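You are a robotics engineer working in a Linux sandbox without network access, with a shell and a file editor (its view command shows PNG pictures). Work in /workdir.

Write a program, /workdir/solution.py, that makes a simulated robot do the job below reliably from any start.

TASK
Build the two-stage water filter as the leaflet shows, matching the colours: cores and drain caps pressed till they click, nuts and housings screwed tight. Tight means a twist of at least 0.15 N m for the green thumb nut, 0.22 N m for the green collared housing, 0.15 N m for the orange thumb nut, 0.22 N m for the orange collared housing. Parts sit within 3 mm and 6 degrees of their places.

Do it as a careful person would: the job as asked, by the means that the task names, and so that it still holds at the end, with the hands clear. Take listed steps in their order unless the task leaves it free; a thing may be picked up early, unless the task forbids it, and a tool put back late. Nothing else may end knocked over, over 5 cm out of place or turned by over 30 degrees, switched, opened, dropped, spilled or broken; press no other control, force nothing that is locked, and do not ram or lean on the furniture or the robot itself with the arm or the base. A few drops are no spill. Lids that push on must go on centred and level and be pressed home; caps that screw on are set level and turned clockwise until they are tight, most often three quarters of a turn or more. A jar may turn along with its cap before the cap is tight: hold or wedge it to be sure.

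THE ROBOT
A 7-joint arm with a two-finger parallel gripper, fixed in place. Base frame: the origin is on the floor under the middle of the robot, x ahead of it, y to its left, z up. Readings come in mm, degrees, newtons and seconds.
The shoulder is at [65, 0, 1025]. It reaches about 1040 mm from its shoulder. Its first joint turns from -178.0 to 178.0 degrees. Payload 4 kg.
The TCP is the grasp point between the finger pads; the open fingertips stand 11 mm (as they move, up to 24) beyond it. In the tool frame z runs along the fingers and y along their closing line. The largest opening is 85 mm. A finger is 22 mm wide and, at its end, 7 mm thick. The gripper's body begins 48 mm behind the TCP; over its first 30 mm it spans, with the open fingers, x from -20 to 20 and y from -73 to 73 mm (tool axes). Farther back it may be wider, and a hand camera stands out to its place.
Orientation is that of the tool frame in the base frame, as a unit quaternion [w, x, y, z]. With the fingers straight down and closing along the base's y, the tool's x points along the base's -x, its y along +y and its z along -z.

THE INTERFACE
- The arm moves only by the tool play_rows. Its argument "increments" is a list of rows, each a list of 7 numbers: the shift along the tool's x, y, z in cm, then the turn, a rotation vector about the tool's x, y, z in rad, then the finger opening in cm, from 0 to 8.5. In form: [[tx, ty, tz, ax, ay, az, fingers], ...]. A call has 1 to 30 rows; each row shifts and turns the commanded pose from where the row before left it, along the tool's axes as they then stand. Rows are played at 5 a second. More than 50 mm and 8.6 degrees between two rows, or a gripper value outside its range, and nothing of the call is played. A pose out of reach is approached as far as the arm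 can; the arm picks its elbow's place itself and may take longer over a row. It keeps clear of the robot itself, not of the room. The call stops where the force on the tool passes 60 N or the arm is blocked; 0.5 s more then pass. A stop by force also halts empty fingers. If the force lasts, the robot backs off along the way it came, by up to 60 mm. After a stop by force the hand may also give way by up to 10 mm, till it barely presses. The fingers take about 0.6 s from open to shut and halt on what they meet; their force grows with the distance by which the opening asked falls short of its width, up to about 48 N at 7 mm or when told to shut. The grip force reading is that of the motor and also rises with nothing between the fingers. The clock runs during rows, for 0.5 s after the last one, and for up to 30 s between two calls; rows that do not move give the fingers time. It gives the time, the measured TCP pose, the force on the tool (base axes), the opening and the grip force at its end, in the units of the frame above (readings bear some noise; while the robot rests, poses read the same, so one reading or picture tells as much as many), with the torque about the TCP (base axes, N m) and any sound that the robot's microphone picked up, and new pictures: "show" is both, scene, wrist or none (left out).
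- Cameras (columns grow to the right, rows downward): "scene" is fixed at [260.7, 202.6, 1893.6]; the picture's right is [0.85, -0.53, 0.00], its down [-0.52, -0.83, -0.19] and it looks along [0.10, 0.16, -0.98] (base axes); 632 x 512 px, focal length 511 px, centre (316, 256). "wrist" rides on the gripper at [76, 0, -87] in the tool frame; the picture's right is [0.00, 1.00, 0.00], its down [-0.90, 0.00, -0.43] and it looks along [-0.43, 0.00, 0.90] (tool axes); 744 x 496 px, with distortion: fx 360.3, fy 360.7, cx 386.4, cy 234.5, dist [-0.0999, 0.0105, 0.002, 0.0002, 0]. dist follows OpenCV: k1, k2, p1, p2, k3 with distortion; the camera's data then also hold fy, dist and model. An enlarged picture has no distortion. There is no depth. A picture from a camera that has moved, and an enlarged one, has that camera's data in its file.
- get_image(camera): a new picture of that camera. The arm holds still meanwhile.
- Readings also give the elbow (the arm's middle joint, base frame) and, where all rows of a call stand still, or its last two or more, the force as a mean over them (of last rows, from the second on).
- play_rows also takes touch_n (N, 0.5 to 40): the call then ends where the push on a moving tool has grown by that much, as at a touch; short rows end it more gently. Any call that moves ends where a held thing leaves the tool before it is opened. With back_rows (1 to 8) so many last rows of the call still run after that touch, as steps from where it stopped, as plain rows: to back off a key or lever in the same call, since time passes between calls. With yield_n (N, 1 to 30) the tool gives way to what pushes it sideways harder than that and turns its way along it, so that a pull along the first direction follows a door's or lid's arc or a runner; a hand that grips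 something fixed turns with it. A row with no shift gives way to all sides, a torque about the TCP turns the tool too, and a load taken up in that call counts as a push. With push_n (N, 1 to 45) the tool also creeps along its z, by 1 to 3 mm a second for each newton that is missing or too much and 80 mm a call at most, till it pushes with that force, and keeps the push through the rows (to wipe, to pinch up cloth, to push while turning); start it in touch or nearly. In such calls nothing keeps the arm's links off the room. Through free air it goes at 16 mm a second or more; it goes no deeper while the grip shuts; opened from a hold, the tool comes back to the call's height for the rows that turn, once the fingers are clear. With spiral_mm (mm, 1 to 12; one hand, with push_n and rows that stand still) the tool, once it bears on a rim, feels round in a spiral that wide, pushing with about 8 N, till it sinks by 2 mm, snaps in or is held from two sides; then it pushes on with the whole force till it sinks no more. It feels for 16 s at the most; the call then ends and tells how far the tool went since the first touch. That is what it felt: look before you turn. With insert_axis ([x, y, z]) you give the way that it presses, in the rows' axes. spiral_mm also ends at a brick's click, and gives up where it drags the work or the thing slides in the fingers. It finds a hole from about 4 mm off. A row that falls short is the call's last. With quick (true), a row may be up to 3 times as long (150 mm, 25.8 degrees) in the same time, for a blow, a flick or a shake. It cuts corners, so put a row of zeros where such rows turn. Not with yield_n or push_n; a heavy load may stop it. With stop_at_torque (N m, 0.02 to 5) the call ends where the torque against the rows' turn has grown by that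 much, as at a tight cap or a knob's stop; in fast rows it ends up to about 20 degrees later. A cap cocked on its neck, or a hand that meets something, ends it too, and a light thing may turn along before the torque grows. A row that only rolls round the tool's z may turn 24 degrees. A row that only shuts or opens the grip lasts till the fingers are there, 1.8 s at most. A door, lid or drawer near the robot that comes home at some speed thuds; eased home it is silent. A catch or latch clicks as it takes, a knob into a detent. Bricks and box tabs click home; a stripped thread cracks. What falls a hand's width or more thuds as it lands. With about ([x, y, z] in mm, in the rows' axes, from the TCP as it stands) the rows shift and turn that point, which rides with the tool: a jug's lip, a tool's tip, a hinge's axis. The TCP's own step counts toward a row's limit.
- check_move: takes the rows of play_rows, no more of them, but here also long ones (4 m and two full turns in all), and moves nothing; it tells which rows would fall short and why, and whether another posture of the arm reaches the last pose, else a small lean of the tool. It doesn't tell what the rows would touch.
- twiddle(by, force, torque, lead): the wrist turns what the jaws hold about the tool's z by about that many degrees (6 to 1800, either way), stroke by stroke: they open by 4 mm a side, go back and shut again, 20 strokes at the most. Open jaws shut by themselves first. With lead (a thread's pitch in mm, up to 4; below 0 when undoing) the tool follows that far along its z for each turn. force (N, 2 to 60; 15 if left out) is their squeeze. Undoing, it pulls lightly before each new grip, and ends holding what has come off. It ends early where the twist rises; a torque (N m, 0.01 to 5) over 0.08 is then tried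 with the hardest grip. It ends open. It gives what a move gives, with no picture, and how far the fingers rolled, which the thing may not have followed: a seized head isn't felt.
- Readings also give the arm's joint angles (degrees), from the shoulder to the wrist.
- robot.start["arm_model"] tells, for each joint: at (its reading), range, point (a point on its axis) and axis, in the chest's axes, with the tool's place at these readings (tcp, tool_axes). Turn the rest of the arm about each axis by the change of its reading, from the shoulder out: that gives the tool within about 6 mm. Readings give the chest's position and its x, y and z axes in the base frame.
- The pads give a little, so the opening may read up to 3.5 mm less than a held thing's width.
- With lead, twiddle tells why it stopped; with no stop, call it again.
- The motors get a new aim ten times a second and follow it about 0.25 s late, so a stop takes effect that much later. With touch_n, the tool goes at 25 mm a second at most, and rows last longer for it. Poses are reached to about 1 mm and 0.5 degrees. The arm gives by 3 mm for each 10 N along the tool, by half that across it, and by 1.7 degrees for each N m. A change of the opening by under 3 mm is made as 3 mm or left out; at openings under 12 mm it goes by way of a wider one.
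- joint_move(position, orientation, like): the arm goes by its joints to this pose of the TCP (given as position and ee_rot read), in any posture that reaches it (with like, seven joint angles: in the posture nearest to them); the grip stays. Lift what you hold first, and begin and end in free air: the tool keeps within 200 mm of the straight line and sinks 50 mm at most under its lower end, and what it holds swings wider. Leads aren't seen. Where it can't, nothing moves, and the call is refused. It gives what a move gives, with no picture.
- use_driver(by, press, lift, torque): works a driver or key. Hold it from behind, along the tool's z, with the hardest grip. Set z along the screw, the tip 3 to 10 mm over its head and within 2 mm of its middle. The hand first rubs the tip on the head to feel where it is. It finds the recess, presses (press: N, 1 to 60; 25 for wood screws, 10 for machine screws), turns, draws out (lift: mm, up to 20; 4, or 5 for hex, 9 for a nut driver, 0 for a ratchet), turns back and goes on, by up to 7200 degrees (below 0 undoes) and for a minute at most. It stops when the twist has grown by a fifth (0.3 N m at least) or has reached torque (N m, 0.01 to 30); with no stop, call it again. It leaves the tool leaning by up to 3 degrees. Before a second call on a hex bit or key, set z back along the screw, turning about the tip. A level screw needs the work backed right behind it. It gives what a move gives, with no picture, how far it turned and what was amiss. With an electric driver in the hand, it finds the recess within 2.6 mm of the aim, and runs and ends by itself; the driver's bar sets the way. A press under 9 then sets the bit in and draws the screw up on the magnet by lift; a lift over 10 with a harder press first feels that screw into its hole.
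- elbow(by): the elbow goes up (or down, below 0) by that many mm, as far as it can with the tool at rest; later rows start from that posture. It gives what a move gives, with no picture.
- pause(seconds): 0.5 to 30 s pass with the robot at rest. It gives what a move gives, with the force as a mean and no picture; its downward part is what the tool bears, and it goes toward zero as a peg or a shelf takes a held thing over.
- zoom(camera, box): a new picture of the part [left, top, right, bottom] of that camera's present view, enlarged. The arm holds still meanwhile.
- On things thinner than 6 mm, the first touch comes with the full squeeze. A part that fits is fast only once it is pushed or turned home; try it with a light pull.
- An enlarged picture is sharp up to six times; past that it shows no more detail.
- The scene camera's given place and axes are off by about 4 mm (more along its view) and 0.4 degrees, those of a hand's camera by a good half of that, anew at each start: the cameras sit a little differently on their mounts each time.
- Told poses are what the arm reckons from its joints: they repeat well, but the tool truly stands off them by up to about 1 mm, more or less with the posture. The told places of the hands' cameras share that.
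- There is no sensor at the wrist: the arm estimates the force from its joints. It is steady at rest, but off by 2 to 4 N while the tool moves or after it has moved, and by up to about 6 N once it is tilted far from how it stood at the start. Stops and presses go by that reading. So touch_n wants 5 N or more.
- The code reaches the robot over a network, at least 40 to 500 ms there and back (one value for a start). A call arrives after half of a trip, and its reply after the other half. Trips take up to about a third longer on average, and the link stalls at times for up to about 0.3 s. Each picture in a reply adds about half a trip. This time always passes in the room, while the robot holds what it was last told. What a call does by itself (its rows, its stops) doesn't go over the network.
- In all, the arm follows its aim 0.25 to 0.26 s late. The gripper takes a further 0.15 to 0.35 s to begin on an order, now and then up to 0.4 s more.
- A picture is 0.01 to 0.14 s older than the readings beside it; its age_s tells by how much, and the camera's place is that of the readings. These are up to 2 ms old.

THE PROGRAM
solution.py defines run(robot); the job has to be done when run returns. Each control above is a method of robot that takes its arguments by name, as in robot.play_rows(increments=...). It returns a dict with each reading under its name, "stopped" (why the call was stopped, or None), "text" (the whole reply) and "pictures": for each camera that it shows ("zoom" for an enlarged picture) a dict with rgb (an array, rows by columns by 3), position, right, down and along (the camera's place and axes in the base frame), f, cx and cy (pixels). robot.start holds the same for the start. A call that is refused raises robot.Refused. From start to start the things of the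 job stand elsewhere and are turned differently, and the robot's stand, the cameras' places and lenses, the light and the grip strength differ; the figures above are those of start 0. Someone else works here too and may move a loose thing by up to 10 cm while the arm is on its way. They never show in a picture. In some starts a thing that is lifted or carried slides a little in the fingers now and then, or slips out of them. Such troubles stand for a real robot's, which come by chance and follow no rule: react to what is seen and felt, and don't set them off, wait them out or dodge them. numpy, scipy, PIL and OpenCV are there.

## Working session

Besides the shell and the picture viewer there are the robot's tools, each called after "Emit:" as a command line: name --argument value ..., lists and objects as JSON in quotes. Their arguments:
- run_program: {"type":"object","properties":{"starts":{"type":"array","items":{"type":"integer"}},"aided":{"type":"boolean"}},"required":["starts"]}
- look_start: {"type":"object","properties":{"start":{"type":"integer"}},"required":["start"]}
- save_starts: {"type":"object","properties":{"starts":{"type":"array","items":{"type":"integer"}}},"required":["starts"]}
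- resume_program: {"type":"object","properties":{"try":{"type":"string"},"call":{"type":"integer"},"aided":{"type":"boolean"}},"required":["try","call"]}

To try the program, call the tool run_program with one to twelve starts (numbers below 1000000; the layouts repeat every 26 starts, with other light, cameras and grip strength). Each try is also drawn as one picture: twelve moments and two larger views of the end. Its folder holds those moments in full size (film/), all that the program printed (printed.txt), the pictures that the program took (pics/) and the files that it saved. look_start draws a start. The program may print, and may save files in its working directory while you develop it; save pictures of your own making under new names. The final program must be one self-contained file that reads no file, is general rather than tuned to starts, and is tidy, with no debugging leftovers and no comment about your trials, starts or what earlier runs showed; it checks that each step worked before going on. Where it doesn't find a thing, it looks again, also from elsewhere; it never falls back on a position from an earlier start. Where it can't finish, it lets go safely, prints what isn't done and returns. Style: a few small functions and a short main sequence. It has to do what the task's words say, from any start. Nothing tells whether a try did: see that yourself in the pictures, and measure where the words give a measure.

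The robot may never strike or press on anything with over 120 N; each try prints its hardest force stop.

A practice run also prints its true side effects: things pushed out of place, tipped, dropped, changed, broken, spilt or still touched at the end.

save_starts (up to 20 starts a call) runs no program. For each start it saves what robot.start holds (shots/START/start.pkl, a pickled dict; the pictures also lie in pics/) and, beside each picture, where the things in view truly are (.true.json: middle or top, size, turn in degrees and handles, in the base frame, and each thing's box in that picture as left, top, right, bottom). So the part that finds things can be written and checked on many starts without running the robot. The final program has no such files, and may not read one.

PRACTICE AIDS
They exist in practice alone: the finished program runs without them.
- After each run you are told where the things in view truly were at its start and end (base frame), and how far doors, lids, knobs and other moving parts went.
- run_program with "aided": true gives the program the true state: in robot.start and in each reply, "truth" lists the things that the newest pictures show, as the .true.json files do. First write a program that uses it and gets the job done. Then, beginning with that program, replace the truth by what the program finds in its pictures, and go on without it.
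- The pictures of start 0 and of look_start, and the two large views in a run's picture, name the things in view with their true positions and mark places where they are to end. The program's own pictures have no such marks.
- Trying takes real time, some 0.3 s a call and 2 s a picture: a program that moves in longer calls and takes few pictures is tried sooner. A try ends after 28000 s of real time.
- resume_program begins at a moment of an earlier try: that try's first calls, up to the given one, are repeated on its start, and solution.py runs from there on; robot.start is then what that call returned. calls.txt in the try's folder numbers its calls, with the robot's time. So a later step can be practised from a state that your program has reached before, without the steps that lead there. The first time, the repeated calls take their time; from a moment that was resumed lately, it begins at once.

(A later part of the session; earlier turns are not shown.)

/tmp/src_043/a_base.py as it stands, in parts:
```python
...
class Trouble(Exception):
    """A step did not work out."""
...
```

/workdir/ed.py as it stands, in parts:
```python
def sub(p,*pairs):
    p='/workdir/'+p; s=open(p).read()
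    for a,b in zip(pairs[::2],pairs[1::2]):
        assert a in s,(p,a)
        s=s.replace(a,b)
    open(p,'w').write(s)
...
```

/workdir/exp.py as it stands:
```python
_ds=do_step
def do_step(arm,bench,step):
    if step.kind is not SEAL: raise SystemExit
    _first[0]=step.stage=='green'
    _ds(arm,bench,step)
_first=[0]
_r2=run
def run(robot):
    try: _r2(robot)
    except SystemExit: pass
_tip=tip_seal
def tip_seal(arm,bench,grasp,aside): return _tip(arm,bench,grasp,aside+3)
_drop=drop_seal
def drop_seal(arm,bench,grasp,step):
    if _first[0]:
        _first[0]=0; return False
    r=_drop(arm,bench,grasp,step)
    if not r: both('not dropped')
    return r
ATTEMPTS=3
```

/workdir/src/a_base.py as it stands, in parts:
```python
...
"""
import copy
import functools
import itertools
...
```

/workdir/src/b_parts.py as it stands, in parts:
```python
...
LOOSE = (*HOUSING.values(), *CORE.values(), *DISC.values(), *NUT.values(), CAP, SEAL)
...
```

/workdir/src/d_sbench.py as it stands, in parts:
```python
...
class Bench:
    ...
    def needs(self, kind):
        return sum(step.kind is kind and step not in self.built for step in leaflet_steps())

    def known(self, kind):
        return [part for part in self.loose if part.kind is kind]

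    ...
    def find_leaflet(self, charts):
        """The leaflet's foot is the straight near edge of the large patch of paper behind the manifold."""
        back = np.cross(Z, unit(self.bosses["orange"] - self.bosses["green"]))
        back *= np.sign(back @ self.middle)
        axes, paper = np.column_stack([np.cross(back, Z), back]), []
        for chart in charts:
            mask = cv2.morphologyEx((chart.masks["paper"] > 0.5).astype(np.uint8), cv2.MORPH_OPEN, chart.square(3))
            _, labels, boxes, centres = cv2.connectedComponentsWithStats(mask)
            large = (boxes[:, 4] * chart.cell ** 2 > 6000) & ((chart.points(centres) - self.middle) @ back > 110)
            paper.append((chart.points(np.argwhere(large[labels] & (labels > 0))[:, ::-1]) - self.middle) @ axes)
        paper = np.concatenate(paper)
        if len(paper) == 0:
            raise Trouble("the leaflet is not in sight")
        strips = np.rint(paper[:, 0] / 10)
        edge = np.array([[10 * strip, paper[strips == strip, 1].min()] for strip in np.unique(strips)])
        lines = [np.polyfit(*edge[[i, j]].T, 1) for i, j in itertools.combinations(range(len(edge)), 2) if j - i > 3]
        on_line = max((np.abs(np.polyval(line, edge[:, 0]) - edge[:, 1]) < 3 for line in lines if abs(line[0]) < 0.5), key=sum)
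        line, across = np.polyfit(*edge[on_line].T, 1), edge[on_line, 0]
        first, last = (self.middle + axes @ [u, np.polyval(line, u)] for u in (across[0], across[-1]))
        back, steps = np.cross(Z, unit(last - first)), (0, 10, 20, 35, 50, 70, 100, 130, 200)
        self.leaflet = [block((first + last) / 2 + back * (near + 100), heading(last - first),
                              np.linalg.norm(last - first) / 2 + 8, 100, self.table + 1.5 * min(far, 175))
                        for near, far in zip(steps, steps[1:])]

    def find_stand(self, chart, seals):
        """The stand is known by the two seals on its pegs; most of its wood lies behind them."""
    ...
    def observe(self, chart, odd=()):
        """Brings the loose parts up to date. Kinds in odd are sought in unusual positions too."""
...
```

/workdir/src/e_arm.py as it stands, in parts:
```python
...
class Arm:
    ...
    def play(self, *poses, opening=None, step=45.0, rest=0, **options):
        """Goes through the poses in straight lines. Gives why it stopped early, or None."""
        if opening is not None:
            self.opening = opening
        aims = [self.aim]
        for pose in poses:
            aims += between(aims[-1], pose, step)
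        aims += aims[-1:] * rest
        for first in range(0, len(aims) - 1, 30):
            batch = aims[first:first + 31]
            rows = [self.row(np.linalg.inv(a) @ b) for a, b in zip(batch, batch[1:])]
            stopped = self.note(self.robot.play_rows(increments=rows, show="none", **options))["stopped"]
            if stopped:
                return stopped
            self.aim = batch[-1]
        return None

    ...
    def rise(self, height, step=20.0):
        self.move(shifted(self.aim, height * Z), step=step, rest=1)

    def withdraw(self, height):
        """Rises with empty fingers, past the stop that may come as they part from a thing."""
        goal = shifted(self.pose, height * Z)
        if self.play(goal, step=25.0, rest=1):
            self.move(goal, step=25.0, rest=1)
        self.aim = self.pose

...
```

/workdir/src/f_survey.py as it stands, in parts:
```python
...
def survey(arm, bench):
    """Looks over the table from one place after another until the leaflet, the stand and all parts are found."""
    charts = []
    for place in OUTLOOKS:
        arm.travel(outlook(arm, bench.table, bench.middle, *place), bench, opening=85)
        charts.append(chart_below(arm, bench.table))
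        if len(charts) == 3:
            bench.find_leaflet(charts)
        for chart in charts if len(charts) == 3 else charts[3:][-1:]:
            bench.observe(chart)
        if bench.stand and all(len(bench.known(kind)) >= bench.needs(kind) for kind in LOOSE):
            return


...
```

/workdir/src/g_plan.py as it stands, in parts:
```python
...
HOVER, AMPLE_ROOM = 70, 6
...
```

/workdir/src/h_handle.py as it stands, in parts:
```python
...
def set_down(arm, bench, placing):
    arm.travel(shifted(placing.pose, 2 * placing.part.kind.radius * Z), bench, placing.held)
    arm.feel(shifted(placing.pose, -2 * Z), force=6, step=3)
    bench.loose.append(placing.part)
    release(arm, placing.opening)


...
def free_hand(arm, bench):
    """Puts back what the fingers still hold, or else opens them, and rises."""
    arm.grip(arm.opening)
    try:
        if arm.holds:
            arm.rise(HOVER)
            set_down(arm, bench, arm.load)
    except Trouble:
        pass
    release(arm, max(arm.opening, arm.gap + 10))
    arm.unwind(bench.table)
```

```bash
cd /workdir && cat src/j_fasten.py src/z_main.py; cat dev.py build.py; cat L brief.sh
```

```text
# ---------------------------------------------------------------- making parts fast

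# For pressing: the opening of the fingers, the height on the part at which their tips bear, and the forces in N.
PRESSES = {"seal": (49, 4, (20, 28, 36, 45)), "disc": (19, 8, (8,)),
           "core": (17, 15, (20, 35, 45)), "cap": (5, 14, (20, 35, 45))}
FLUSH_OPENING = 36
# For screwing: the width that the fingers take, the height of their tips, the thread's pitch and the twist in N m.
THREADS = {"nut": (30, 5.5, 1.25, 0.45), "housing": (53, 66, 2.0, 0.55)}
HALF_STROKE = 72


def hover(arm, bench, step, opening=85, height=0.0):
    """Brings the open hand over a stage. Gives the pose in which fingers so far apart reach to a height on the step's part."""
    goal = bench.goal(step)
    upright = Grasp(Part(step.kind, goal), pose_of(goal[:3, 3] + (height + finger_reach(opening)) * Z, tool_axes(0)),
                    opening, opening)
    pose = best_placing(arm, bench, upright, goal, step.stage).pose
    top = max(bench.top_of(step.stage) - goal[2, 3], step.loose + step.kind.length)
    arm.travel(shifted(pose, (top - height + 35) * Z), bench, opening=85)
    return pose


def find_on_stage(arm, bench, step, above=0.0):
    """The step's part as the hand camera sees it on its stage, or None. It is expected so far above its place."""
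    kind, goal = step.kind, bench.goal(step)
    heights = np.arange(0, np.clip(bench.top_of(step.stage) - goal[2, 3] - 12, step.loose + 7, 50), 6)
    poses = [shifted(goal, height * Z) for height in heights]
    view = arm.look_at(np.concatenate([hull_points(kind, pose, 7) for pose in poses]), bench.screens(step))
    part = locate(view, kind, [bench.goal(step, above)], 1)
    if part.score < 0.99:
        other = locate(view, kind, poses, 1)
        other = locate(view, kind, [other.pose, *aslant(kind, other.middle, 14)], 1)
        part = other if 1 - other.score < (1 - part.score) / 2 else part
    clear = part.score > (0.7 if kind.form == "disc" else 0.84) and has_colour(view, part)
    return part if clear and part.pose[2, 3] > goal[2, 3] - 4.5 else None


def sits(bench, step, part, above=3.0, tilt=5.0):
    """Whether a part that was seen is on its stage's axis, no higher above its place and no more aslant than this."""
    if part is None:
        return False
    off = part.middle - carried(bench.goal(step), step.kind.length / 2 * Z)
    return np.hypot(*off[:2]) < 3 and off[2] < above and part.tilt < tilt


def sits_loosely(bench, step, part):
    return sits(bench, step, part, step.loose + 4.5, 20 if step.kind is SEAL else 8)


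def check_seat(arm, bench, step):
    if not sits_loosely(bench, step, find_on_stage(arm, bench, step, step.loose)):
        raise Trouble(f"the {step.kind.name} is not in its seat")


def bear_down(arm, pose, opening, forces, wipe=0 * X):
    """Sets the fingertips on a part and presses, harder and harder, until the hand has sunk to a pose.

    It gives up where the hand slides aside or the fingers jam.
    """
    arm.settle(pose_of([*pose[:2, 3], arm.pose[2, 3]], pose[:3, :3]), opening=opening)
    arm.feel(pose, step=3)
    for count, force in enumerate(forces):
        arm.press(force, wipe * (count == 0))
        off = arm.pose[:3, 3] - pose[:3, 3]
        if off[2] < 0.3 or np.linalg.norm(off[:2] - wipe[:2]) > 3.5 or arm.squeeze > 16:
            break


def push_down(arm, bench, step):
    """Pushes a seal or a disc that does not lie flat in its place, with a fingertip on its high and on its low side.

    A seal's high side is first wiped off the rim of the boss and pressed flush with its top.
    """
    opening, height, forces = PRESSES[step.kind.form]
    goal = bench.goal(step)[:3, 3]
    for _ in range(4):
        if sits(bench, step, find_on_stage(arm, bench, step), 2.5 if step.kind is SEAL else 3.5):
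            return
        pose = hover(arm, bench, step, opening, height)
        part = find_on_stage(arm, bench, step, step.loose)
        if not sits(bench, step, part, 50, 25):
            raise Trouble(f"the {step.kind.name} is not in its seat")
        high, ahead = unit((goal - carried(part.pose, 20 * Z)) * [1, 1, 0]), heading(goal - arm.shoulder)
        pose = pose_of(pose[:3, 3], tool_axes(ahead + (heading(high) - ahead) % 180 - 90))
        above = shifted(pose, (bench.top_of(step.stage) - goal[2] + 6) * Z)
        arm.travel(above, bench, opening=opening)
        if step.kind is SEAL and hull_points(SEAL, part.pose)[:, 2].max() > bench.bosses[step.stage][2] + 1.5:
            flush = pose_of(bench.bosses[step.stage] + (finger_reach(FLUSH_OPENING) + 0.5) * Z, pose[:3, :3])
            bear_down(arm, flush, FLUSH_OPENING, (12, 22, 32), 3 * high)
            arm.withdraw(6)
        bear_down(arm, pose, opening, forces)
        release(arm, 75)
    if not sits(bench, step, find_on_stage(arm, bench, step)):
        raise Trouble(f"the {step.kind.name} does not go down")


def press_home(arm, bench, step):
    """Presses a core or a cap from above, harder and harder, until it clicks."""
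    opening, height, forces = PRESSES[step.kind.form]
    pose = hover(arm, bench, step, opening, height)
    check_seat(arm, bench, step)
    arm.grip(opening)
    arm.settle(shifted(pose, (bench.top_of(step.stage) - bench.goal(step)[2, 3] - 8) * Z))
    arm.feel(shifted(pose, -2 * Z))
    for force in forces:
        if not arm.clicked:
            arm.press(force)
    if not arm.clicked:
        arm.play(shifted(arm.aim, -3 * Z), step=1.0, rest=3)
    release(arm, opening + 10)
    hover(arm, bench, step)
    if not (arm.clicked and sits(bench, step, find_on_stage(arm, bench, step))):
        raise Trouble(f"the {step.kind.name} does not click home")


def screw_tight(arm, bench, step):
    """Turns a nut or a housing clockwise until the twist has twice risen to its torque."""
    width, height, pitch, torque = THREADS[step.kind.form]
    place = hover(arm, bench, step, width + 12, height)[:3, 3]
    check_seat(arm, bench, step)
    pose = pose_of(place, tool_axes(heading(place - arm.shoulder) + HALF_STROKE))
    arm.travel(shifted(pose, 45 * Z), bench, opening=width + 12)
    arm.settle(shifted(pose, 20 * Z))
    arm.feel(pose)
    stops = 0
    for _ in range(7):
        stops = stops + 1 if arm.twist(720, torque, pitch) else 0
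        if stops == 2:
            break
        arm.move(pose_of(place, arm.pose[:3, :3]), rest=1)
    arm.unwind(bench.table)
    hover(arm, bench, step)
    if not (stops == 2 and sits(bench, step, find_on_stage(arm, bench, step))):
        raise Trouble(f"the {step.kind.name} does not screw down tight")
# ---------------------------------------------------------------- the job

ATTEMPTS = 8
FASTEN = {"seal": push_down, "disc": push_down, "core": press_home, "cap": press_home,
          "nut": screw_tight, "housing": screw_tight}


def take_stock(arm, bench, step):
    """Looks whether the step's part is in its seat, fast or not. One that lies askew on the stage counts as loose."""
    hover(arm, bench, step)
    part = find_on_stage(arm, bench, step, step.loose)
    bench.built.pop(step, None)
    if part:
        bench.loose = [other for other in bench.loose if not other.overlaps(part)]
    if sits_loosely(bench, step, part):
        bench.built[step] = Part(step.kind, bench.goal(step, step.loose))
    elif part:
        bench.loose.append(part)


def do_step(arm, bench, step):
    """Places a part and makes it fast. After any trouble it frees the hand and goes on from what it then sees."""
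    for attempt in range(ATTEMPTS):
        try:
            if attempt:
                take_stock(arm, bench, step)
            if step not in bench.built:
                arm.clicked = False
                (place_seal if step.kind is SEAL else place_part)(arm, bench, step)
            FASTEN[step.kind.form](arm, bench, step)
            bench.built[step] = Part(step.kind, bench.goal(step))
            return
        except Trouble as trouble:
            print(f"Trouble with {step}: {trouble}.")
            free_hand(arm, bench)
    raise Trouble(f"{step} could not be fitted")


def run(robot):
    arm, bench, steps = Arm(robot), Bench(USUAL_TABLE_HEIGHT), leaflet_steps()
    try:
        find_manifold(arm, bench)
        calibrate(arm, bench)
        survey(arm, bench)
        while steps:
            if abs(arm.joints[2]) > 35:
                arm.unwind(bench.table)
            do_step(arm, bench, steps[0])
            steps.pop(0)
        print("The filter is built.")
    except (Trouble, robot.Refused) as trouble:
        print(f"Stopped: {trouble}. Not done:", *steps, sep="\n  ")
    free_hand(arm, bench)
# ---- development hooks
import time as _time, pickle as _pickle, base64 as _b64, traceback as _tb, zlib as _zlib
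np.set_printoptions(suppress=True,linewidth=220,precision=1)
_n=[0]; _calls=[0]; _last={}; _quiet=[0]; _logf=open('log.txt','w')
def log(*a): print(*a,file=_logf,flush=True)
def both(*a): print(*a); log(*a)
class Logged:
    def __init__(s,r): s._r=r; s.start=r.start; s.Refused=r.Refused
    def __getattr__(s,name):
        def call(**k):
            _calls[0]+=1
            r=getattr(s._r,name)(**k)
            _last.update(r)
            if name not in('zoom','get_image'):
                o={a:b for a,b in k.items() if a not in('increments','show','position','orientation','like','insert_axis')}
                st=(r['stopped'] or '').replace('the force on the tool changed by as much as was asked; the commanded pose now lies on the row\x27s line, as far along as the tool got','TOUCH')
                log('   ',_calls[0],name[:4],len(k.get('increments',[])),o or '','t',r['t'],r['position'],'F',r['wrist_force'],'gap',r['finger_gap'],r['gripper_force'],'q',np.round(r['joint angles']).astype(int),st[:260],r.get('heard',''))
                if name=='twiddle' or 'spiral_mm' in k: log('        ',r['text'].replace('\n',' | ').split('1.0]]')[-1][:300])
            return r
        return call
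def draw(view,kind,pose,img=None,col=(255,0,255)):
    img=view.rgb[:,:,::-1].copy() if img is None else img
    P,_=visible_edges(kind,pose,view.eye)
    for u,v in view.project(P[view.shows(P)]): cv2.circle(img,(int(round(u)),int(round(v))),1,col,-1)
    return img
_fit=fit
def fit(view,kind,pose,shifts,turns=()):
    p,s=_fit(view,kind,pose,shifts,turns)
    if not np.any(view.distortion):
        _n[0]+=1
        img=draw(view,kind,p)
        cv2.putText(img,f'{_n[0]} {kind.name} {s:.2f}',(5,22),0,.7,(0,255,255),2)
        cv2.imwrite(f'fit_{_n[0]:03d}.jpg',img)
        log('      fit',_n[0],kind.name,p[:3,3],'tilt %.1f'%angle_between(p[:3,2],Z),'moved',p[:3,3]-pose[:3,3],'%.1fdeg'%angle_between(p[:3,2],pose[:3,2]),'share %.2f'%s)
    return p,s
def trace(*names):
    for name in names:
        def wrapped(*a,_f=globals()[name],_name=name,**k):
            log(' >',_name,*[getattr(x,'name',x) for x in a if isinstance(x,(Kind,str))]); t=_time.process_time()
            try: r=_f(*a,**k)
            except Trouble as e: log(' !',_name,e); raise
            g=r[1] if isinstance(r,tuple) and len(r)==2 else r
            if isinstance(g,Grasp) and g.part is not None: log(' <',_name,'merit %.1f'%g.merit,'ylr',np.array(yaw_lean_roll(g.pose)),'held',g.held.pose[:3,3],'cpu %.1f'%(_time.process_time()-t))
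            elif isinstance(r,float): log(' <',_name,'%.1f'%r)
            return r
        globals()[name]=wrapped
def truth(arm,name,camera='wrist'):
    for t in arm.robot.get_image(camera=camera).get('truth',[]):
        if name in t['name']: both('   TRUE',t['name'],t['centre'],t['tilt'],t['foot_top_z'])
def save(arm,bench,tag):
    P=lambda L:[(p.kind.name,p.pose) for p in L]; S=leaflet_steps()
    d=dict(vars(bench),loose=P(bench.loose),built={S.index(s):p.pose for s,p in bench.built.items()})
    _pickle.dump((d,arm.mount,arm.shoulder,arm.camera_in_tool,{k:v for k,v in arm.wide.items() if k!='rgb'},_calls[0]),open(f'state_{tag}.pkl','wb'))
    log('== saved',tag,'call',_calls[0],'t',_last.get('t'))
def restore(robot,blob):
    d,mount,shoulder,cam,wide,_calls[0]=_pickle.loads(_zlib.decompress(_b64.b64decode(blob)))
    K={k.name:k for k in LOOSE}; P=lambda L:[Part(K[n],p) for n,p in L]; S=leaflet_steps()
    bench=Bench(740); bench.pegs=[np.array([*b[:2],758.]) for b in d['stand'][2:]]; vars(bench).update(d,loose=P(d['loose']),built={S[i]:Part(S[i].kind,p) for i,p in d['built'].items()})
    arm=Arm.__new__(Arm); arm.robot,arm.mount,arm.shoulder,arm.camera_in_tool=robot,mount,shoulder,cam
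    arm.wide=dict(wide,rgb=np.zeros((496,744,3),np.uint8)); arm.clicked=False; arm.load=None; arm.note(robot.start); arm.opening=arm.gap
    return arm,bench
_locate=locate
def locate(view,kind,guesses,*a):
    global fit
    keep,fit=fit,_fit
    try: p=_locate(view,kind,guesses,*a)
    finally: fit=keep
    _n[0]+=1; img=draw(view,kind,p.pose); cv2.putText(img,f'{_n[0]} {kind.name} {p.score:.2f}',(5,22),0,.7,(0,255,255),2); cv2.imwrite(f'fit_{_n[0]:03d}.jpg',img)
    log('      loc',_n[0],kind.name,p.pose[:3,3],'tilt %.1f'%p.tilt,'of',len(guesses),'share %.2f'%p.score)
    return p
_fos=find_on_stage
def find_on_stage(arm,bench,step,*a):
    p=_fos(arm,bench,step,*a); log('   stage',*([p.pose[:3,3]-bench.goal(step)[:3,3],'tilt %.1f'%p.tilt,'%.2f'%p.score] if p else [None])); return p
trace(*[n for n in ('find_manifold','calibrate','survey','search','approach','take','set_down','make_room','in_hand','deliver','tip_seal','pinch_seal','drop_seal','push_down','take_stock','locate_stray','press_home','screw_tight','free_hand','is_on_stage') if n in globals()])
_do_step=do_step
def do_step(arm,bench,step):
    save(arm,bench,'%02d'%leaflet_steps().index(step)); log('## step',leaflet_steps().index(step),step)
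    _do_step(arm,bench,step)
_run=run
def run(robot):
    robot=Logged(robot)
    if not STATE: return _run(robot)
    arm,bench=restore(robot,STATE)
    try:
        for step in leaflet_steps()[len(bench.built):len(bench.built)+globals().get('COUNT',99)]:
            if abs(arm.joints[2])>35: arm.unwind(bench.table)
            do_step(arm,bench,step)
    except Trouble as e: both('Stopped',e)
import sys,glob,zlib,base64,pickle
src=''.join(open(f).read().rstrip('\n')+'\n\n\n' for f in sorted(glob.glob('/workdir/src/*.py')))
if len(sys.argv)>1:
    src+=open('/workdir/dev.py').read()
    if len(sys.argv)>2:
        raw=open(sys.argv[2],'rb').read(); print('resume at call',pickle.loads(raw)[-1])
        src+='STATE=%r\n'%base64.b64encode(zlib.compress(raw))
    else: src+='STATE=None\n'
    src+=open(sys.argv[1]).read()
src=src.rstrip('\n')+'\n'
compile(src,'solution.py','exec'); open('/workdir/solution.py','w').write(src)
#!/bin/bash
# L run from [to]  : compact log
f=$(ls -d runs/$1*|head -1)/log.txt
sed -n "/${2:-saved survey}/,/${3:-zzzz}/p" $f | sed -E 's/ +/ /g; s/ q \[[^]]*\]//; s/; the commanded pose.*measured one//; s/ play / p/; s/F \[[^]]*\] //; s/stopped in row/row/' | cut -c1-${W:-130}
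#!/bin/bash
# brief.sh run : events of the seal steps
W=${W:-110} ./L $1 "${2:-## step 0}" "${3:-zzzz}" | grep -E "^##|^ [>!]|^ (loc|fit|stage)|touch_n|gap [0-9]\.|gap 1[0-9]\.|TOUCH" | grep -v -E "^ [0-9]+ p2 t" | awk '!(/^ loc/ && prev ~ /^ loc/) {print} {prev=$0}'
```

```bash
cd /workdir && W=200 ./L 050_start85 "## step 1" | sed -n 38,75p; cat runs/050_start85/printed.txt; echo; W=200 ./L 050_start60 "## step 1" | sed -n 1,50p
```

```text
 stage [ 0.3 -0.1 12. ] tilt 10.0 1.00
 145 p14 t 325.1 [415.5, 341.1, 831.4] gap 48.7 0.0 
 146 p2 t 326.4 [415.5, 341.1, 831.4] gap 36.0 0.1 
 147 p2 t 327.5 [414.8, 342.1, 831.2] gap 36.0 0.0 
 148 p2 t 328.7 [415.5, 341.1, 831.5] gap 36.0 0.0 
 149 p2 t 329.8 [414.9, 342.0, 831.4] gap 36.0 0.1 
 150 p3 {'touch_n': 7} t 331.1 [415.4, 341.8, 825.8] gap 36.5 0.4 
 151 p13 {'push_n': 12} t 334.4 [413.3, 341.1, 824.5] gap 36.8 2.4 
 152 p9 {'push_n': 22} t 336.9 [412.4, 340.6, 824.0] gap 37.7 5.4 
 153 p9 {'push_n': 32} t 339.4 [411.2, 340.2, 823.4] gap 38.9 8.7 
 154 p2 t 340.6 [412.8, 340.8, 824.3] gap 37.7 4.6 
 155 p2 t 342.2 [414.6, 341.8, 818.0] gap 51.6 3.2 
 156 p2 t 343.2 [416.1, 341.3, 818.8] gap 48.7 0.1 row 2: the held thing left the tool 
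 > free_hand
 157 p2 t 344.3 [416.5, 341.4, 819.1] gap 48.7 0.0 
 158 p2 t 345.8 [416.8, 341.4, 820.0] gap 59.2 0.0 
 159 p4 t 347.3 [416.5, 341.6, 890.7] gap 58.9 0.0 
 160 p7 t 349.5 [416.8, 341.1, 1029.6] gap 58.9 0.1 
 161 join 0 t 353.2 [416.7, 341.3, 1029.8] gap 58.9 0.0 
 > take_stock
 162 p18 t 357.9 [415.0, 341.6, 845.2] gap 85.3 0.0 
 loc 33 black seal [414.8 342.3 795.5] tilt 7.0 of 1 share 0.99
 stage [-0.4 0.6 11.5] tilt 7.0 0.99
 loc 34 black seal [414.8 343.6 788.8] tilt 6.3 of 1 share 0.83
 loc 35 black seal [414.8 342.2 795.6] tilt 7.3 of 3 share 1.00
 loc 36 black seal [414.8 342.3 795.5] tilt 7.5 of 9 share 1.00
 stage [-0.4 0.6 11.5] tilt 7.5 1.00
 165 p6 t 362.0 [415.5, 341.9, 855.0] gap 85.3 0.1 
 loc 37 black seal [415. 342. 795.3] tilt 7.2 of 1 share 1.00
 stage [-0.2 0.3 11.4] tilt 7.2 1.00
 167 p28 t 369.2 [415.9, 341.7, 830.2] gap 49.3 0.0 
 168 p2 t 370.3 [415.9, 341.6, 829.1] gap 36.5 0.1 
 169 p2 t 371.4 [415.9, 341.6, 829.2] gap 36.5 0.0 
 170 p2 t 372.5 [414.5, 341.4, 830.4] gap 36.5 0.1 
 171 p2 t 373.6 [415.3, 342.2, 830.5] gap 36.5 0.1 
 172 p3 {'touch_n': 7} t 375.0 [415.1, 342.1, 825.2] gap 36.5 1.0 
 173 p13 {'push_n': 12} t 378.3 [414.2, 341.6, 823.0] gap 36.8 0.9 
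 174 p2 t 379.4 [413.1, 340.4, 822.8] gap 36.5 0.1 
Trouble with the black seal of the orange stage: the arm stopped in row 2: the held thing left the tool; the commanded pose is now the measured one.

## step 1 the black seal of the orange stage
 > approach black seal
 83 p15 t 187.3 [571.9, 265.9, 850.2] gap 85.1 0.1 
 fit 24 black seal [572.5 267. 758.6] tilt 0.0 moved [0. 0.4 0.5] 0.0deg share 1.00
 < approach merit 5.7 ylr [80. -0. -0.] held [ 0. 0. 17.8] cpu 2.0
 > tip_seal
 86 p3 t 191.4 [572.3, 266.1, 820.6] gap 69.3 0.1 
 87 p2 t 192.7 [572.4, 267.5, 821.1] gap 69.3 0.1 
 88 p10 {'touch_n': 8} t 195.5 [572.3, 267.1, 776.1] gap 69.3 0.0 
 89 p2 t 197.1 [572.2, 267.1, 776.1] gap 57.2 19.0 
 90 p3 t 198.5 [581.7, 265.3, 779.1] gap 55.7 10.7 
 91 p2 t 200.1 [581.5, 265.3, 778.9] gap 69.5 0.0 
 92 p4 t 201.7 [581.6, 265.6, 848.9] gap 69.5 0.1 
 loc 25 black seal [580.9 265.4 757.7] tilt 27.2 of 13 share 1.00
 > pinch_seal
 94 p8 t 207.5 [558.6, 269.4, 823.2] gap 20.5 0.1 
 95 p2 t 208.7 [558.4, 269.5, 804.7] gap 20.5 0.1 
 96 p2 t 209.9 [558.5, 269.5, 804.9] gap 20.5 0.0 
 97 p2 t 211.1 [559.7, 268.8, 805.7] gap 20.5 0.0 
 98 p2 t 212.3 [559.3, 269.9, 806.0] gap 20.5 0.1 
 99 p8 {'touch_n': 6} t 214.7 [559.2, 268.8, 789.4] gap 20.5 0.0 
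 100 p2 t 216.4 [559.2, 268.7, 790.1] gap 7.9 35.4 
 101 p6 {'touch_n': 20} t 218.4 [559.3, 269.5, 815.8] gap 7.9 35.7 
 < pinch_seal merit 1.1 ylr [79.8 0.3 -0.2] held [ 0.5 24.7 21.1] cpu 0.1
 > drop_seal
 102 p13 t 221.8 [427.3, 451.4, 881.0] gap 7.9 35.4 
 loc 26 black seal [449.1 447.5 849. ] tilt 27.0 of 6 share 0.99
not dropped
 > set_down
 104 p15 t 226.7 [292.4, 396.8, 819.7] gap 7.9 35.4 
 105 p21 {'touch_n': 6} t 231.7 [291.5, 397.1, 764.2] gap 7.7 33.6 row 21: TOUCH 
 106 p2 t 233.1 [292.2, 397.5, 764.3] gap 20.0 0.2 
 107 p4 t 234.7 [292.7, 397.4, 834.8] gap 20.0 0.2 
 > approach black seal
 108 p6 t 237.6 [304.6, 420.1, 832.9] gap 85.1 0.1 
 fit 27 black seal [305.9 419.3 740.4] tilt 0.0 moved [ 0.4 -0.2 0.3] 0.0deg share 1.00
 < approach merit 5.5 ylr [150. 0. -0.] held [ 0. 0. 20.5] cpu 3.4
 > pinch_seal
 111 p6 t 244.5 [318.2, 440.8, 794.4] gap 20.5 0.0 
 112 p2 t 245.7 [318.7, 441.4, 776.0] gap 20.5 0.0 
 113 p2 t 246.9 [318.8, 441.4, 776.3] gap 20.5 0.0 
 114 p2 t 248.2 [318.3, 441.0, 777.1] gap 20.5 0.0 
 115 p8 {'touch_n': 6} t 251.1 [318.1, 441.0, 764.1] gap 20.5 0.1 row 8: TOUCH 
 116 p2 t 252.7 [318.3, 441.4, 764.5] gap 7.7 8.5 
 117 p6 {'touch_n': 20} t 254.7 [318.4, 440.4, 789.2] gap 7.3 12.2 
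 < pinch_seal merit 4.1 ylr [150.5 -0.1 -0.3] held [ -0.1 -25.4 24. ] cpu 0.1
 > drop_seal
 118 p10 t 257.6 [463.9, 469.7, 884.7] gap 7.3 12.4 
 loc 28 black seal [452.6 448.2 861.3] tilt 0.3 of 6 share 1.00
 120 p4 t 260.1 [461.3, 467.0, 832.9] gap 7.3 12.2 
```

```bash
cd /workdir && grep -E "^ +(15[0-9]|17[0-9]|18[0-5]) play" runs/050_start85/log.txt | cut -c1-200
```

```text
    150 play 3 {'touch_n': 7} t 331.1 [415.4, 341.8, 825.8] F [-2.1, 0.4, 4.9] gap 36.5 0.4 q [ 25  44 -31  93  27  51  47]  
    151 play 13 {'push_n': 12} t 334.4 [413.3, 341.1, 824.5] F [-2.0, -0.7, 13.1] gap 36.8 2.4 q [ 25  44 -31  93  28  51  47]  
    152 play 9 {'push_n': 22} t 336.9 [412.4, 340.6, 824.0] F [-4.0, -3.4, 21.8] gap 37.7 5.4 q [ 25  44 -31  93  27  52  47]  
    153 play 9 {'push_n': 32} t 339.4 [411.2, 340.2, 823.4] F [-6.8, -6.7, 31.6] gap 38.9 8.7 q [ 25  44 -31  93  27  52  47]  
    154 play 2  t 340.6 [412.8, 340.8, 824.3] F [-2.9, -3.3, 23.8] gap 37.7 4.6 q [ 25  44 -31  93  27  52  47]  
    155 play 2  t 342.2 [414.6, 341.8, 818.0] F [-2.6, -0.2, 11.8] gap 51.6 3.2 q [ 25  44 -31  94  28  49  46]  
    156 play 2  t 343.2 [416.1, 341.3, 818.8] F [1.6, 1.6, 0.4] gap 48.7 0.1 q [ 24  44 -31  94  28  49  47] stopped in row 2: the held thing left the tool; the commanded pose is now the measured one 
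    157 play 2  t 344.3 [416.5, 341.4, 819.1] F [1.2, 1.0, 1.0] gap 48.7 0.0 q [ 24  44 -31  94  28  49  47]  
    158 play 2  t 345.8 [416.8, 341.4, 820.0] F [0.6, 0.6, 1.9] gap 59.2 0.0 q [ 24  44 -31  94  28  49  47]  
    159 play 4  t 347.3 [416.5, 341.6, 890.7] F [-1.4, 0.1, 0.3] gap 58.9 0.0 q [ 23  38 -34  90  24  59  50]  
    170 play 2  t 372.5 [414.5, 341.4, 830.4] F [-2.6, 1.9, -0.6] gap 36.5 0.1 q [ 26  42 -28  93  23  51  64]  
    171 play 2  t 373.6 [415.3, 342.2, 830.5] F [-1.3, 1.6, 0.0] gap 36.5 0.1 q [ 27  42 -27  94  24  50  64]  
    172 play 3 {'touch_n': 7} t 375.0 [415.1, 342.1, 825.2] F [0.2, 0.4, 3.3] gap 36.5 1.0 q [ 27  43 -27  93  24  50  64]  
    173 play 13 {'push_n': 12} t 378.3 [414.2, 341.6, 823.0] F [0.0, 0.0, 12.8] gap 36.8 0.9 q [ 27  43 -27  94  24  49  64]  
    174 play 2  t 379.4 [413.1, 340.4, 822.8] F [0.6, 1.6, 2.8] gap 36.5 0.1 q [ 27  42 -27  94  24  49  63]  
    175 play 2  t 380.5 [414.8, 340.7, 821.8] F [-2.4, -0.6, 0.5] gap 49.3 0.0 q [ 27  43 -27  94  24  50  64]  
    176 play 2  t 381.6 [415.1, 342.0, 822.2] F [-1.3, -0.2, 0.6] gap 49.3 0.1 q [ 27  43 -27  94  24  49  64]  
    177 play 2  t 382.8 [415.0, 341.4, 823.3] F [-0.4, 0.0, -0.7] gap 49.3 0.0 q [ 27  43 -27  94  24  49  64]  
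    178 play 2  t 383.9 [414.9, 341.3, 822.2] F [0.2, 0.5, -0.5] gap 49.3 0.0 q [ 27  43 -27  94  24  49  64]  
    179 play 5 {'touch_n': 7} t 385.4 [415.7, 341.8, 820.9] F [-0.7, 0.5, 0.0] gap 49.6 0.4 q [ 27  43 -27  94  24  49  64] stopped in row 4: TOUCH 
    180 play 9 {'push_n': 20} t 387.9 [416.3, 342.5, 815.7] F [-3.5, -2.1, 19.8] gap 48.4 5.8 q [ 27  44 -27  94  25  48  63]  
    181 play 9 {'push_n': 28} t 390.4 [416.1, 342.9, 809.0] F [-3.6, -3.7, 28.3] gap 49.3 7.6 q [ 28  44 -26  94  25  48  63]  
    182 play 2  t 392.6 [415.5, 342.7, 809.5] F [-0.4, 0.1, 0.8] gap 75.1 0.1 q [ 28  44 -26  94  25  48  63]  
    183 play 4  t 394.1 [414.7, 341.2, 863.9] F [-1.7, 1.4, 0.6] gap 75.1 0.0 q [ 26  39 -29  92  22  55  65]  
```

```bash
cd /workdir && ls runs | wc -l; ls runs | sed 's/_.*//' | uniq -c | tr '\n' ' '; echo; grep -H "Trouble with" runs/0{2[5-9],3,4,5}*/printed.txt | sed -E 's/runs\///; s/\/printed.txt:Trouble with the//; s/; the commanded.*//' | cut -c1-150
```

```text
116
      1 002       1 003       1 004       1 005       1 006       1 007       1 008       1 009       1 010       1 011       2 012       1 013       2 014       3 015       6 016       2 017       2 018       2 019       1 020       1 021       1 022       1 023       1 024       1 025       1 026       1 027       1 028       1 029       3 030      10 031       1 032       1 033       1 034       1 035      10 036       1 037       1 038       1 039       1 040       1 041      12 042      12 043       1 044       6 045       4 046       1 047       1 048       1 049       6 050 
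030_start1 green core of the green stage: there is no clear way for the arm.
030_start1 white disc of the green stage: the white disc does not go into its place.
030_start1 blue disc of the orange stage: the arm stopped in row 4: the held thing left the tool
030_start4 white disc of the green stage: the white disc cannot be made out in the fingers.
030_start4 white disc of the green stage: the white disc cannot be made out in the fingers.
030_start5 white disc of the green stage: the white disc does not go into its place.
030_start5 white disc of the green stage: it does not sit in its place.
030_start5 white disc of the green stage: it does not sit in its place.
030_start5 white disc of the green stage: it does not sit in its place.
030_start5 white disc of the green stage: it does not sit in its place.
031_start10 white disc of the green stage: the arm stopped in row 3: the held thing left the tool
031_start10 black disc of the green stage: it does not sit in its place.
031_start10 blue disc of the orange stage: it does not sit in its place.
031_start12 red cap of the green stage: the red cap is not in its seat.
031_start2 black seal of the orange stage: it does not sit in its place.
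031_start2 black seal of the orange stage: it does not sit in its place.
031_start2 black seal of the orange stage: it does not sit in its place.
031_start2 black seal of the orange stage: it does not sit in its place.
031_start2 green nut of the green stage: the fingers missed the green nut.
031_start2 green housing of the green stage: the arm stopped in row 5: the held thing left the tool
031_start2 green housing of the green stage: the arm stopped in row 9: the held thing left the tool
031_start2 green housing of the green stage: the green housing is not on its thread.
031_start2 green housing of the green stage: the arm stopped in row 15: the held thing left the tool
031_start3 white disc of the green stage: the fingers missed the white disc.
031_start5 blue disc of the orange stage: the fingers missed the blue disc.
031_start5 white disc of the green stage: it does not sit in its place.
031_start6 black disc of the green stage: it does not sit in its place.
031_start7 black seal of the orange stage: the fingers missed the seal's wall.
031_start7 black seal of the orange stage: the black seal is nowhere to be seen.
031_start7 black seal of the orange stage: the black seal is nowhere to be seen.
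031_start7 black seal of the orange stage: the black seal is nowhere to be seen.
031_start7 black seal of the orange stage: the black seal is nowhere to be seen.
031_start8 blue disc of the orange stage: the fingers missed the blue disc.
031_start8 white disc of the green stage: it does not sit in its place.
031_start8 red cap of the green stage: the red cap is not in its seat.
031_start9 black seal of the orange stage: it does not sit in its place.
031_start9 black seal of the orange stage: the black seal is nowhere to be seen.
031_start9 black seal of the orange stage: it does not sit in its place.
031_start9 black seal of the orange stage: the black seal is nowhere to be seen.
031_start9 black seal of the orange stage: it does not sit in its place.
034_start2 orange core of the orange stage: the orange core does not click home.
034_start2 orange core of the orange stage: a orange core is nowhere to be seen.
034_start2 orange core of the orange stage: there is no free place for the orange core.
034_start2 orange core of the orange stage: there is no free place for the orange core.
034_start2 orange core of the orange stage: the fingers have no room.
034_start2 orange core of the orange stage: the fingers have no room.
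034_start2 orange core of the orange stage: the fingers have no room.
034_start2 orange core of the orange stage: the fingers have no room.
035_start2 white disc of the green stage: the fingers missed the white disc.
036_start2 white disc of the green stage: the fingers missed the white disc.
036_start26 black seal of the green stage: the black seal does not go down.
036_start26 black seal of the green stage: the black seal does not go down.
036_start26 black seal of the green stage: the black seal does not go down.
036_start26 black seal of the green stage: the black seal does not go down.
036_start26 black seal of the green stage: the black seal does not go down.
036_start26 black seal of the green stage: the black seal does not go down.
036_start26 black seal of the green stage: the black seal does not go down.
036_start26 black seal of the green stage: the black seal does not go down.
036_start27 orange housing of the orange stage: the arm stopped in row 9: the held thing left the tool
036_start27 orange housing of the orange stage: the orange housing is not in its seat.
036_start29 green housing of the green stage: the arm stopped in row 11: the held thing left the tool
036_start31 black seal of the green stage: the black seal does not go down.
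036_start31 black seal of the green stage: the fingers missed the seal's wall.
043_start53 green housing of the green stage: the turning stopped: the grip shut on nothing.
043_start56 green core of the green stage: the green core does not go into its place.
043_start56 green housing of the green stage: the green housing cannot be made out in the fingers.
043_start58 red cap of the orange stage: the fingers missed the red cap.
043_start59 black seal of the green stage: the fingers missed the seal's wall.
043_start59 black seal of the green stage: the missing black seal is nowhere to be seen.
043_start59 black seal of the green stage: the missing black seal is nowhere to be seen.
043_start59 black seal of the green stage: the missing black seal is nowhere to be seen.
043_start59 black seal of the green stage: the missing black seal is nowhere to be seen.
043_start59 black seal of the green stage: the missing black seal is nowhere to be seen.
043_start59 black seal of the green stage: the missing black seal is nowhere to be seen.
043_start59 black seal of the green stage: the missing black seal is nowhere to be seen.
043_start60 black seal of the orange stage: the seal does not come off its peg.
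043_start61 blue disc of the orange stage: the fingers missed the blue disc.
043_start62 white disc of the green stage: the fingers missed the white disc.
043_start63 white disc of the green stage: the arm stopped in row 15: the held thing left the tool
043_start78 black seal of the orange stage: the black seal is not in its seat.
043_start78 black seal of the orange stage: the black seal slipped from the fingers.
043_start78 black seal of the orange stage: the fingers missed the seal's wall.
043_start78 black seal of the orange stage: the fingers missed the seal's wall.
043_start78 black seal of the orange stage: the fingers missed the seal's wall.
043_start78 black seal of the orange stage: the fingers missed the seal's wall.
043_start78 black seal of the orange stage: the fingers missed the seal's wall.
043_start78 black seal of the orange stage: the fingers missed the seal's wall.
043_start81 white disc of the green stage: the white disc slipped from the fingers.
043_start81 blue disc of the orange stage: the fingers missed the blue disc.
045_start59 black seal of the green stage: the fingers missed the black seal.
045_start59 black seal of the green stage: the black seal slipped from the fingers.
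045_start59 black seal of the green stage: the black seal slipped from the fingers.
045_start59 black seal of the green stage: the black seal slipped from the fingers.
045_start59 black seal of the green stage: the black seal slipped from the fingers.
045_start59 black seal of the green stage: the black seal slipped from the fingers.
045_start59 black seal of the green stage: the black seal slipped from the fingers.
045_start59 black seal of the green stage: the black seal slipped from the fingers.
045_start60 black seal of the green stage: the black seal slipped from the fingers.
045_start60 black seal of the green stage: the black seal slipped from the fingers.
045_start60 black seal of the green stage: the black seal slipped from the fingers.
045_start60 black seal of the green stage: the black seal slipped from the fingers.
045_start60 black seal of the green stage: the black seal slipped from the fingers.
045_start60 black seal of the green stage: the black seal slipped from the fingers.
045_start60 black seal of the green stage: the black seal slipped from the fingers.
045_start60 black seal of the green stage: the black seal slipped from the fingers.
045_start78 black seal of the green stage: the black seal slipped from the fingers.
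045_start78 black seal of the green stage: the fingers missed the black seal.
045_start78 black seal of the green stage: the missing black seal is nowhere to be seen.
045_start78 black seal of the green stage: the fingers missed the black seal.
045_start78 black seal of the green stage: the fingers missed the black seal.
045_start78 black seal of the green stage: the fingers missed the black seal.
045_start78 black seal of the green stage: the black seal slipped from the fingers.
045_start78 black seal of the green stage: the black seal slipped from the fingers.
045_start82 black seal of the green stage: the black seal slipped from the fingers.
045_start82 black seal of the green stage: the fingers missed the black seal.
045_start82 black seal of the green stage: the fingers missed the black seal.
045_start82 black seal of the green stage: the fingers missed the black seal.
045_start82 black seal of the green stage: the black seal slipped from the fingers.
045_start82 black seal of the green stage: the black seal slipped from the fingers.
045_start82 black seal of the green stage: the black seal slipped from the fingers.
045_start82 black seal of the green stage: the black seal slipped from the fingers.
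045_start83 black seal of the green stage: the black seal slipped from the fingers.
045_start83 black seal of the green stage: the fingers missed the black seal.
045_start83 black seal of the green stage: the black seal slipped from the fingers.
045_start83 black seal of the green stage: the black seal slipped from the fingers.
045_start83 black seal of the green stage: the fingers missed the black seal.
045_start83 black seal of the green stage: the black seal slipped from the fingers.
045_start83 black seal of the green stage: the fingers missed the black seal.
045_start83 black seal of the green stage: the black seal slipped from the fingers.
045_start84 black seal of the green stage: the black seal slipped from the fingers.
045_start84 black seal of the green stage: the arm stopped in row 4: the held thing left the tool
045_start84 black seal of the green stage: the fingers missed the black seal.
045_start84 black seal of the green stage: the black seal slipped from the fingers.
045_start84 black seal of the green stage: the fingers missed the black seal.
045_start84 black seal of the green stage: the fingers missed the black seal.
045_start84 black seal of the green stage: the black seal slipped from the fingers.
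045_start84 black seal of the green stage: the fingers missed the black seal.
046_start60 black seal of the orange stage: the black seal is not in its seat.
046_start60 black seal of the orange stage: the seal is out of reach.
046_start60 black seal of the orange stage: the seal is out of reach.
046_start78 black seal of the green stage: the black seal is not in its seat.
046_start78 black seal of the orange stage: the seal is out of reach.
046_start78 black seal of the orange stage: the seal is out of reach.
046_start78 black seal of the orange stage: the seal is out of reach.
050_start85 black seal of the orange stage: the arm stopped in row 2: the held thing left the tool
```

View /workdir/start0/pics/000_scene.png

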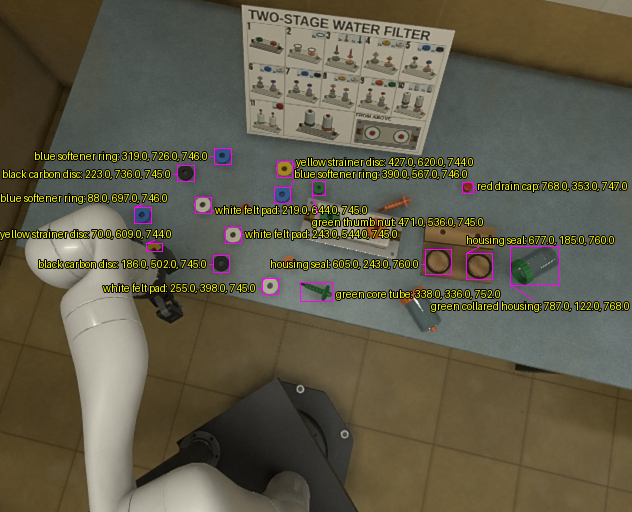

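```bash
cd /workdir && rm -rf /tmp/src_050 && cp -r src /tmp/src_050 && : > exp.py && cat ed.py && python3 - <<'E'
from ed import *
sub('src/j_fasten.py','            arm.withdraw(6)\n','            arm.withdraw(20)\n')
sub('src/f_survey.py','''        if len(charts) == 3:
            bench.find_leaflet(charts)
        for chart in charts if len(charts) == 3 else charts[3:][-1:]:
            bench.observe(chart)
        if bench.stand and all(len(bench.known(kind)) >= bench.needs(kind) for kind in LOOSE):
            return
''','''        if bench.leaflet or len(charts) >= 3 and bench.find_leaflet(charts):
            while charts:
                bench.observe(charts.pop(0))
            if bench.stand and all(len(bench.known(kind)) >= bench.needs(kind) for kind in LOOSE):
                return
    if not bench.leaflet:
        raise Trouble("the leaflet is not in sight")
''')
sub('src/d_sbench.py','''        if len(paper) == 0:
            raise Trouble("the leaflet is not in sight")
        strips = np.rint(paper[:, 0] / 10)
''','''        strips = np.rint(paper[:, 0] / 10)
''','''        on_line = max((np.abs(np.polyval(line, edge[:, 0]) - edge[:, 1]) < 3 for line in lines if abs(line[0]) < 0.5), key=sum)
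''','''        fits = [np.abs(np.polyval(line, edge[:, 0]) - edge[:, 1]) < 3 for line in lines if abs(line[0]) < 0.5]
        if not fits:
            return False
        on_line = max(fits, key=sum)
''','''                        for near, far in zip(steps, steps[1:])]
''','''                        for near, far in zip(steps, steps[1:])]
        return True
''')
sub('src/e_arm.py','''                return stopped
''','''                return stopped.split(";")[0]
''')
sub('src/z_main.py','''sep="\\n  ")
    free_hand(arm, bench)''','''sep="\\n  ")
    with contextlib.suppress(Trouble, robot.Refused):
        free_hand(arm, bench)''')
sub('src/h_handle.py','''    try:
        if arm.holds:
            arm.rise(HOVER)
            set_down(arm, bench, arm.load)
    except Trouble:
        pass
''','''    if arm.holds:
        with contextlib.suppress(Trouble):
            arm.rise(HOVER)
            set_down(arm, bench, arm.load)
''')
sub('src/a_base.py','import copy\n','import contextlib\nimport copy\n')
E
awk 'length>120 {print FILENAME":"FNR": "length": "$0}' src/*.py; grep -h "stopped" runs/04[23]*/log.txt runs/036*/log.txt | sed -E 's/.*\] +(stopped)/\1/; s/row [0-9]+/row N/' | cut -c1-200 | sort | uniq -c | sort -rn | head -20
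```

```text
def sub(p,*pairs):
    p='/workdir/'+p; s=open(p).read()
    for a,b in zip(pairs[::2],pairs[1::2]):
        assert a in s,(p,a)
        s=s.replace(a,b)
    open(p,'w').write(s)
def cut(p,first,last,new):
    p='/workdir/'+p; s=open(p).read(); a=s.index(first); b=s.index(last,a+1) if last else len(s)
    open(p,'w').write(s[:a]+new+s[b:])
src/b_parts.py:57: 130:     """A part and its place: it ends so high above the top of its stage's boss, and lies higher by loose until it is made fast."""
src/c_vision.py:99: 124:     rays = carried(np.linalg.inv(pose), points[:, None] + unit(eye - points)[:, None] * np.geomspace(0.7, 100, 40)[:, None])
src/c_wfind.py:24: 122:         self.masks["thin black"] = ramp(warmth, 0, 0.06) * (saturation < 0.65) * self.framed * ramp(dark_lines, 0.25, 0.2)
src/c_wfind.py:126: 122:         _, labels, boxes, _ = cv2.connectedComponentsWithStats(cv2.dilate((mask > 0.5).astype(np.uint8), chart.square(5)))
src/c_wfind.py:134: 121:                 if allowed(guess.middle[None])[0] and chart.view.shows(hull_points(guess.kind, guess.pose)).mean() > 0.9:
src/d_reach.py:54: 123:     return [block(middle, heading(pose[:3, 2]), half * flat + r * steep, r, middle[2] + half * steep + r * flat, r * steep)
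src/d_reach.py:67: 122:     return (np.hypot(np.maximum(beside, 0), np.maximum(above, 0)) + np.minimum(np.maximum(beside, above), 0)).min(axis=-1)
src/d_sbench.py:56: 121:         grid = self.middle * [1, 1, 0] + [[x, y, self.table] for x in range(-330, 331, 22) for y in range(-330, 331, 22)]
src/d_sbench.py:130: 126:         for guesses in ([(kind, kind.rests[0]) for kind in LOOSE], [(kind, rest) for kind in odd for rest in kind.rests[1:]]):
src/d_sbench.py:144: 130:         return [guess for guess in guess_parts(chart, [(kind, rest) for rest in (*kind.rests, *leaning)], self.table, off_leaflet)
src/d_sbench.py:145: 124:                 if all(np.linalg.norm(chart.cells(guess.middle) - chart.cells(point)) * chart.cell > 22 for point in known)]
src/f_survey.py:31: 121:     """Sees the bosses from several sides: for each sight the stage, the camera's told pose and the boss in its frame."""
src/f_survey.py:33: 121:     for yaw, height, aside in ((0, 260, 0), (100, 170, 45), (100, 70, -25), (0, 70, 0), (-100, 70, -25), (-100, 170, 45),
src/f_survey.py:71: 123:         return np.concatenate([0.06 * x[:3], 0.5 * x[3:6], *(error - 0.88 * ray * (error @ ray) for error, ray in errors)])
src/f_survey.py:107: 126:     """Looks for the missing parts of a kind: over the table from the nearest places first, then closely at doubtful spots."""
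src/g_plan.py:7: 121: LYING_HOLDS = {"core": [(38, 6.5), (46, 5), (31, 5), (55, 4), (30, 3)], "housing": [(50, 14), (62, 9), (40, 9), (72, 6)],
src/g_plan.py:36: 123:         strain = (lean / 40) ** 2 + (min(angle_between(axes[:, 2], -part.pose[:3, 2]), 90) / 40) ** 2 - 2.5 + abs(roll) / 6
src/g_plan.py:85: 123:     options = [replace(grasp, part=Part(there.kind, swung(goal, spin, there.middle)), pose=swung(pose, spin, there.middle))
src/h_handle.py:21: 122:     near = [other for other in bench.loose if other.kind is part.kind and np.linalg.norm(other.middle - part.middle) < 30]
src/h_handle.py:47: 121:     """Hovers over a part of a kind: one near a place or on a stage, else the easiest to take. Gives it and its grasp."""
src/h_handle.py:54: 125:         part, grasp = max(((part, plan_grasp(arm, bench, part, step)) for part in alike), key=lambda option: option[1].merit)
src/h_handle.py:140: 121:     """The grasp as it is now. The part is taken to have slid in the fingers only as far as the picture clearly shows."""
src/i_seal.py:13: 123:     way = [shifted(swung(arm.aim, turn(np.cross(Z, low), angle), grasp.part.pose[:3, 3] + PINCH_RADIUS * low), shift * low)
src/i_seal.py:43: 129:     grasp = best_of(arm, pinches(seal), lambda grasp: room_for_hand(arm, bench, replace(grasp, pose=backed_off(grasp, 9)), seal))
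src/j_fasten.py:13: 127:     """Brings the open hand over a stage. Gives the pose in which fingers so far apart reach to a height on the step's part."""
    534 stopped in row N: TOUCH 
    131 stopped in row N: it sank and bears again, or is held from two sides; the commanded pose is now the measured one 
    129           | stopped in row N: it sank and bears again, or is held from two sides; the commanded pose is now the measured one
     32 stopped in row N: the held thing left the tool; the commanded pose is now the measured one 
     29           | fingers rolled: 1.0 | strokes: 2 | stopped: the twist at the wrist rose to the torque asked for
     26           | fingers rolled: 0.0 | strokes: 2 | stopped: the twist at the wrist rose to the torque asked for
      9           | stopped in row N: the held thing left the tool; the commanded pose is now the measured one
      9           | fingers rolled: 341.0 | strokes: 4 | stopped: the twist at the wrist rose to the torque asked for
      6           | fingers rolled: 331.0 | strokes: 4 | stopped: the twist at the wrist rose to the torque asked for
      6           | fingers rolled: 2.0 | strokes: 2 | stopped: the twist at the wrist rose to the torque asked for
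      6           | fingers rolled: 11.0 | strokes: 2 | stopped: the twist at the wrist rose to the torque asked for
      5           | fingers rolled: 351.0 | strokes: 4 | stopped: the twist at the wrist rose to the torque asked for
      5           | fingers rolled: 27.0 | strokes: 2 | stopped: the twist at the wrist rose to the torque asked for
      5           | fingers rolled: 17.0 | strokes: 2 | stopped: the twist at the wrist rose to the torque asked for
      3  ! deliver the arm stopped in row N: the held thing left the tool; the commanded pose is now the measured one
      3           | fingers rolled: 342.0 | strokes: 4 | stopped: the twist at the wrist rose to the torque asked for
      3           | fingers rolled: 21.0 | strokes: 2 | stopped: the twist at the wrist rose to the torque asked for
      2 stopped in row N: the held thing left the tool; the commanded pose is now the measured one thud
      2           | stops so far: 1 | stopped in row N: it sank and bears again, or is held from two sides; the commanded pose is now the measured one
      2           | stops so far: 1 | fingers rolled: 0.0 | strokes: 2 | stopped: the twist at the wrist rose to the torque asked for
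```

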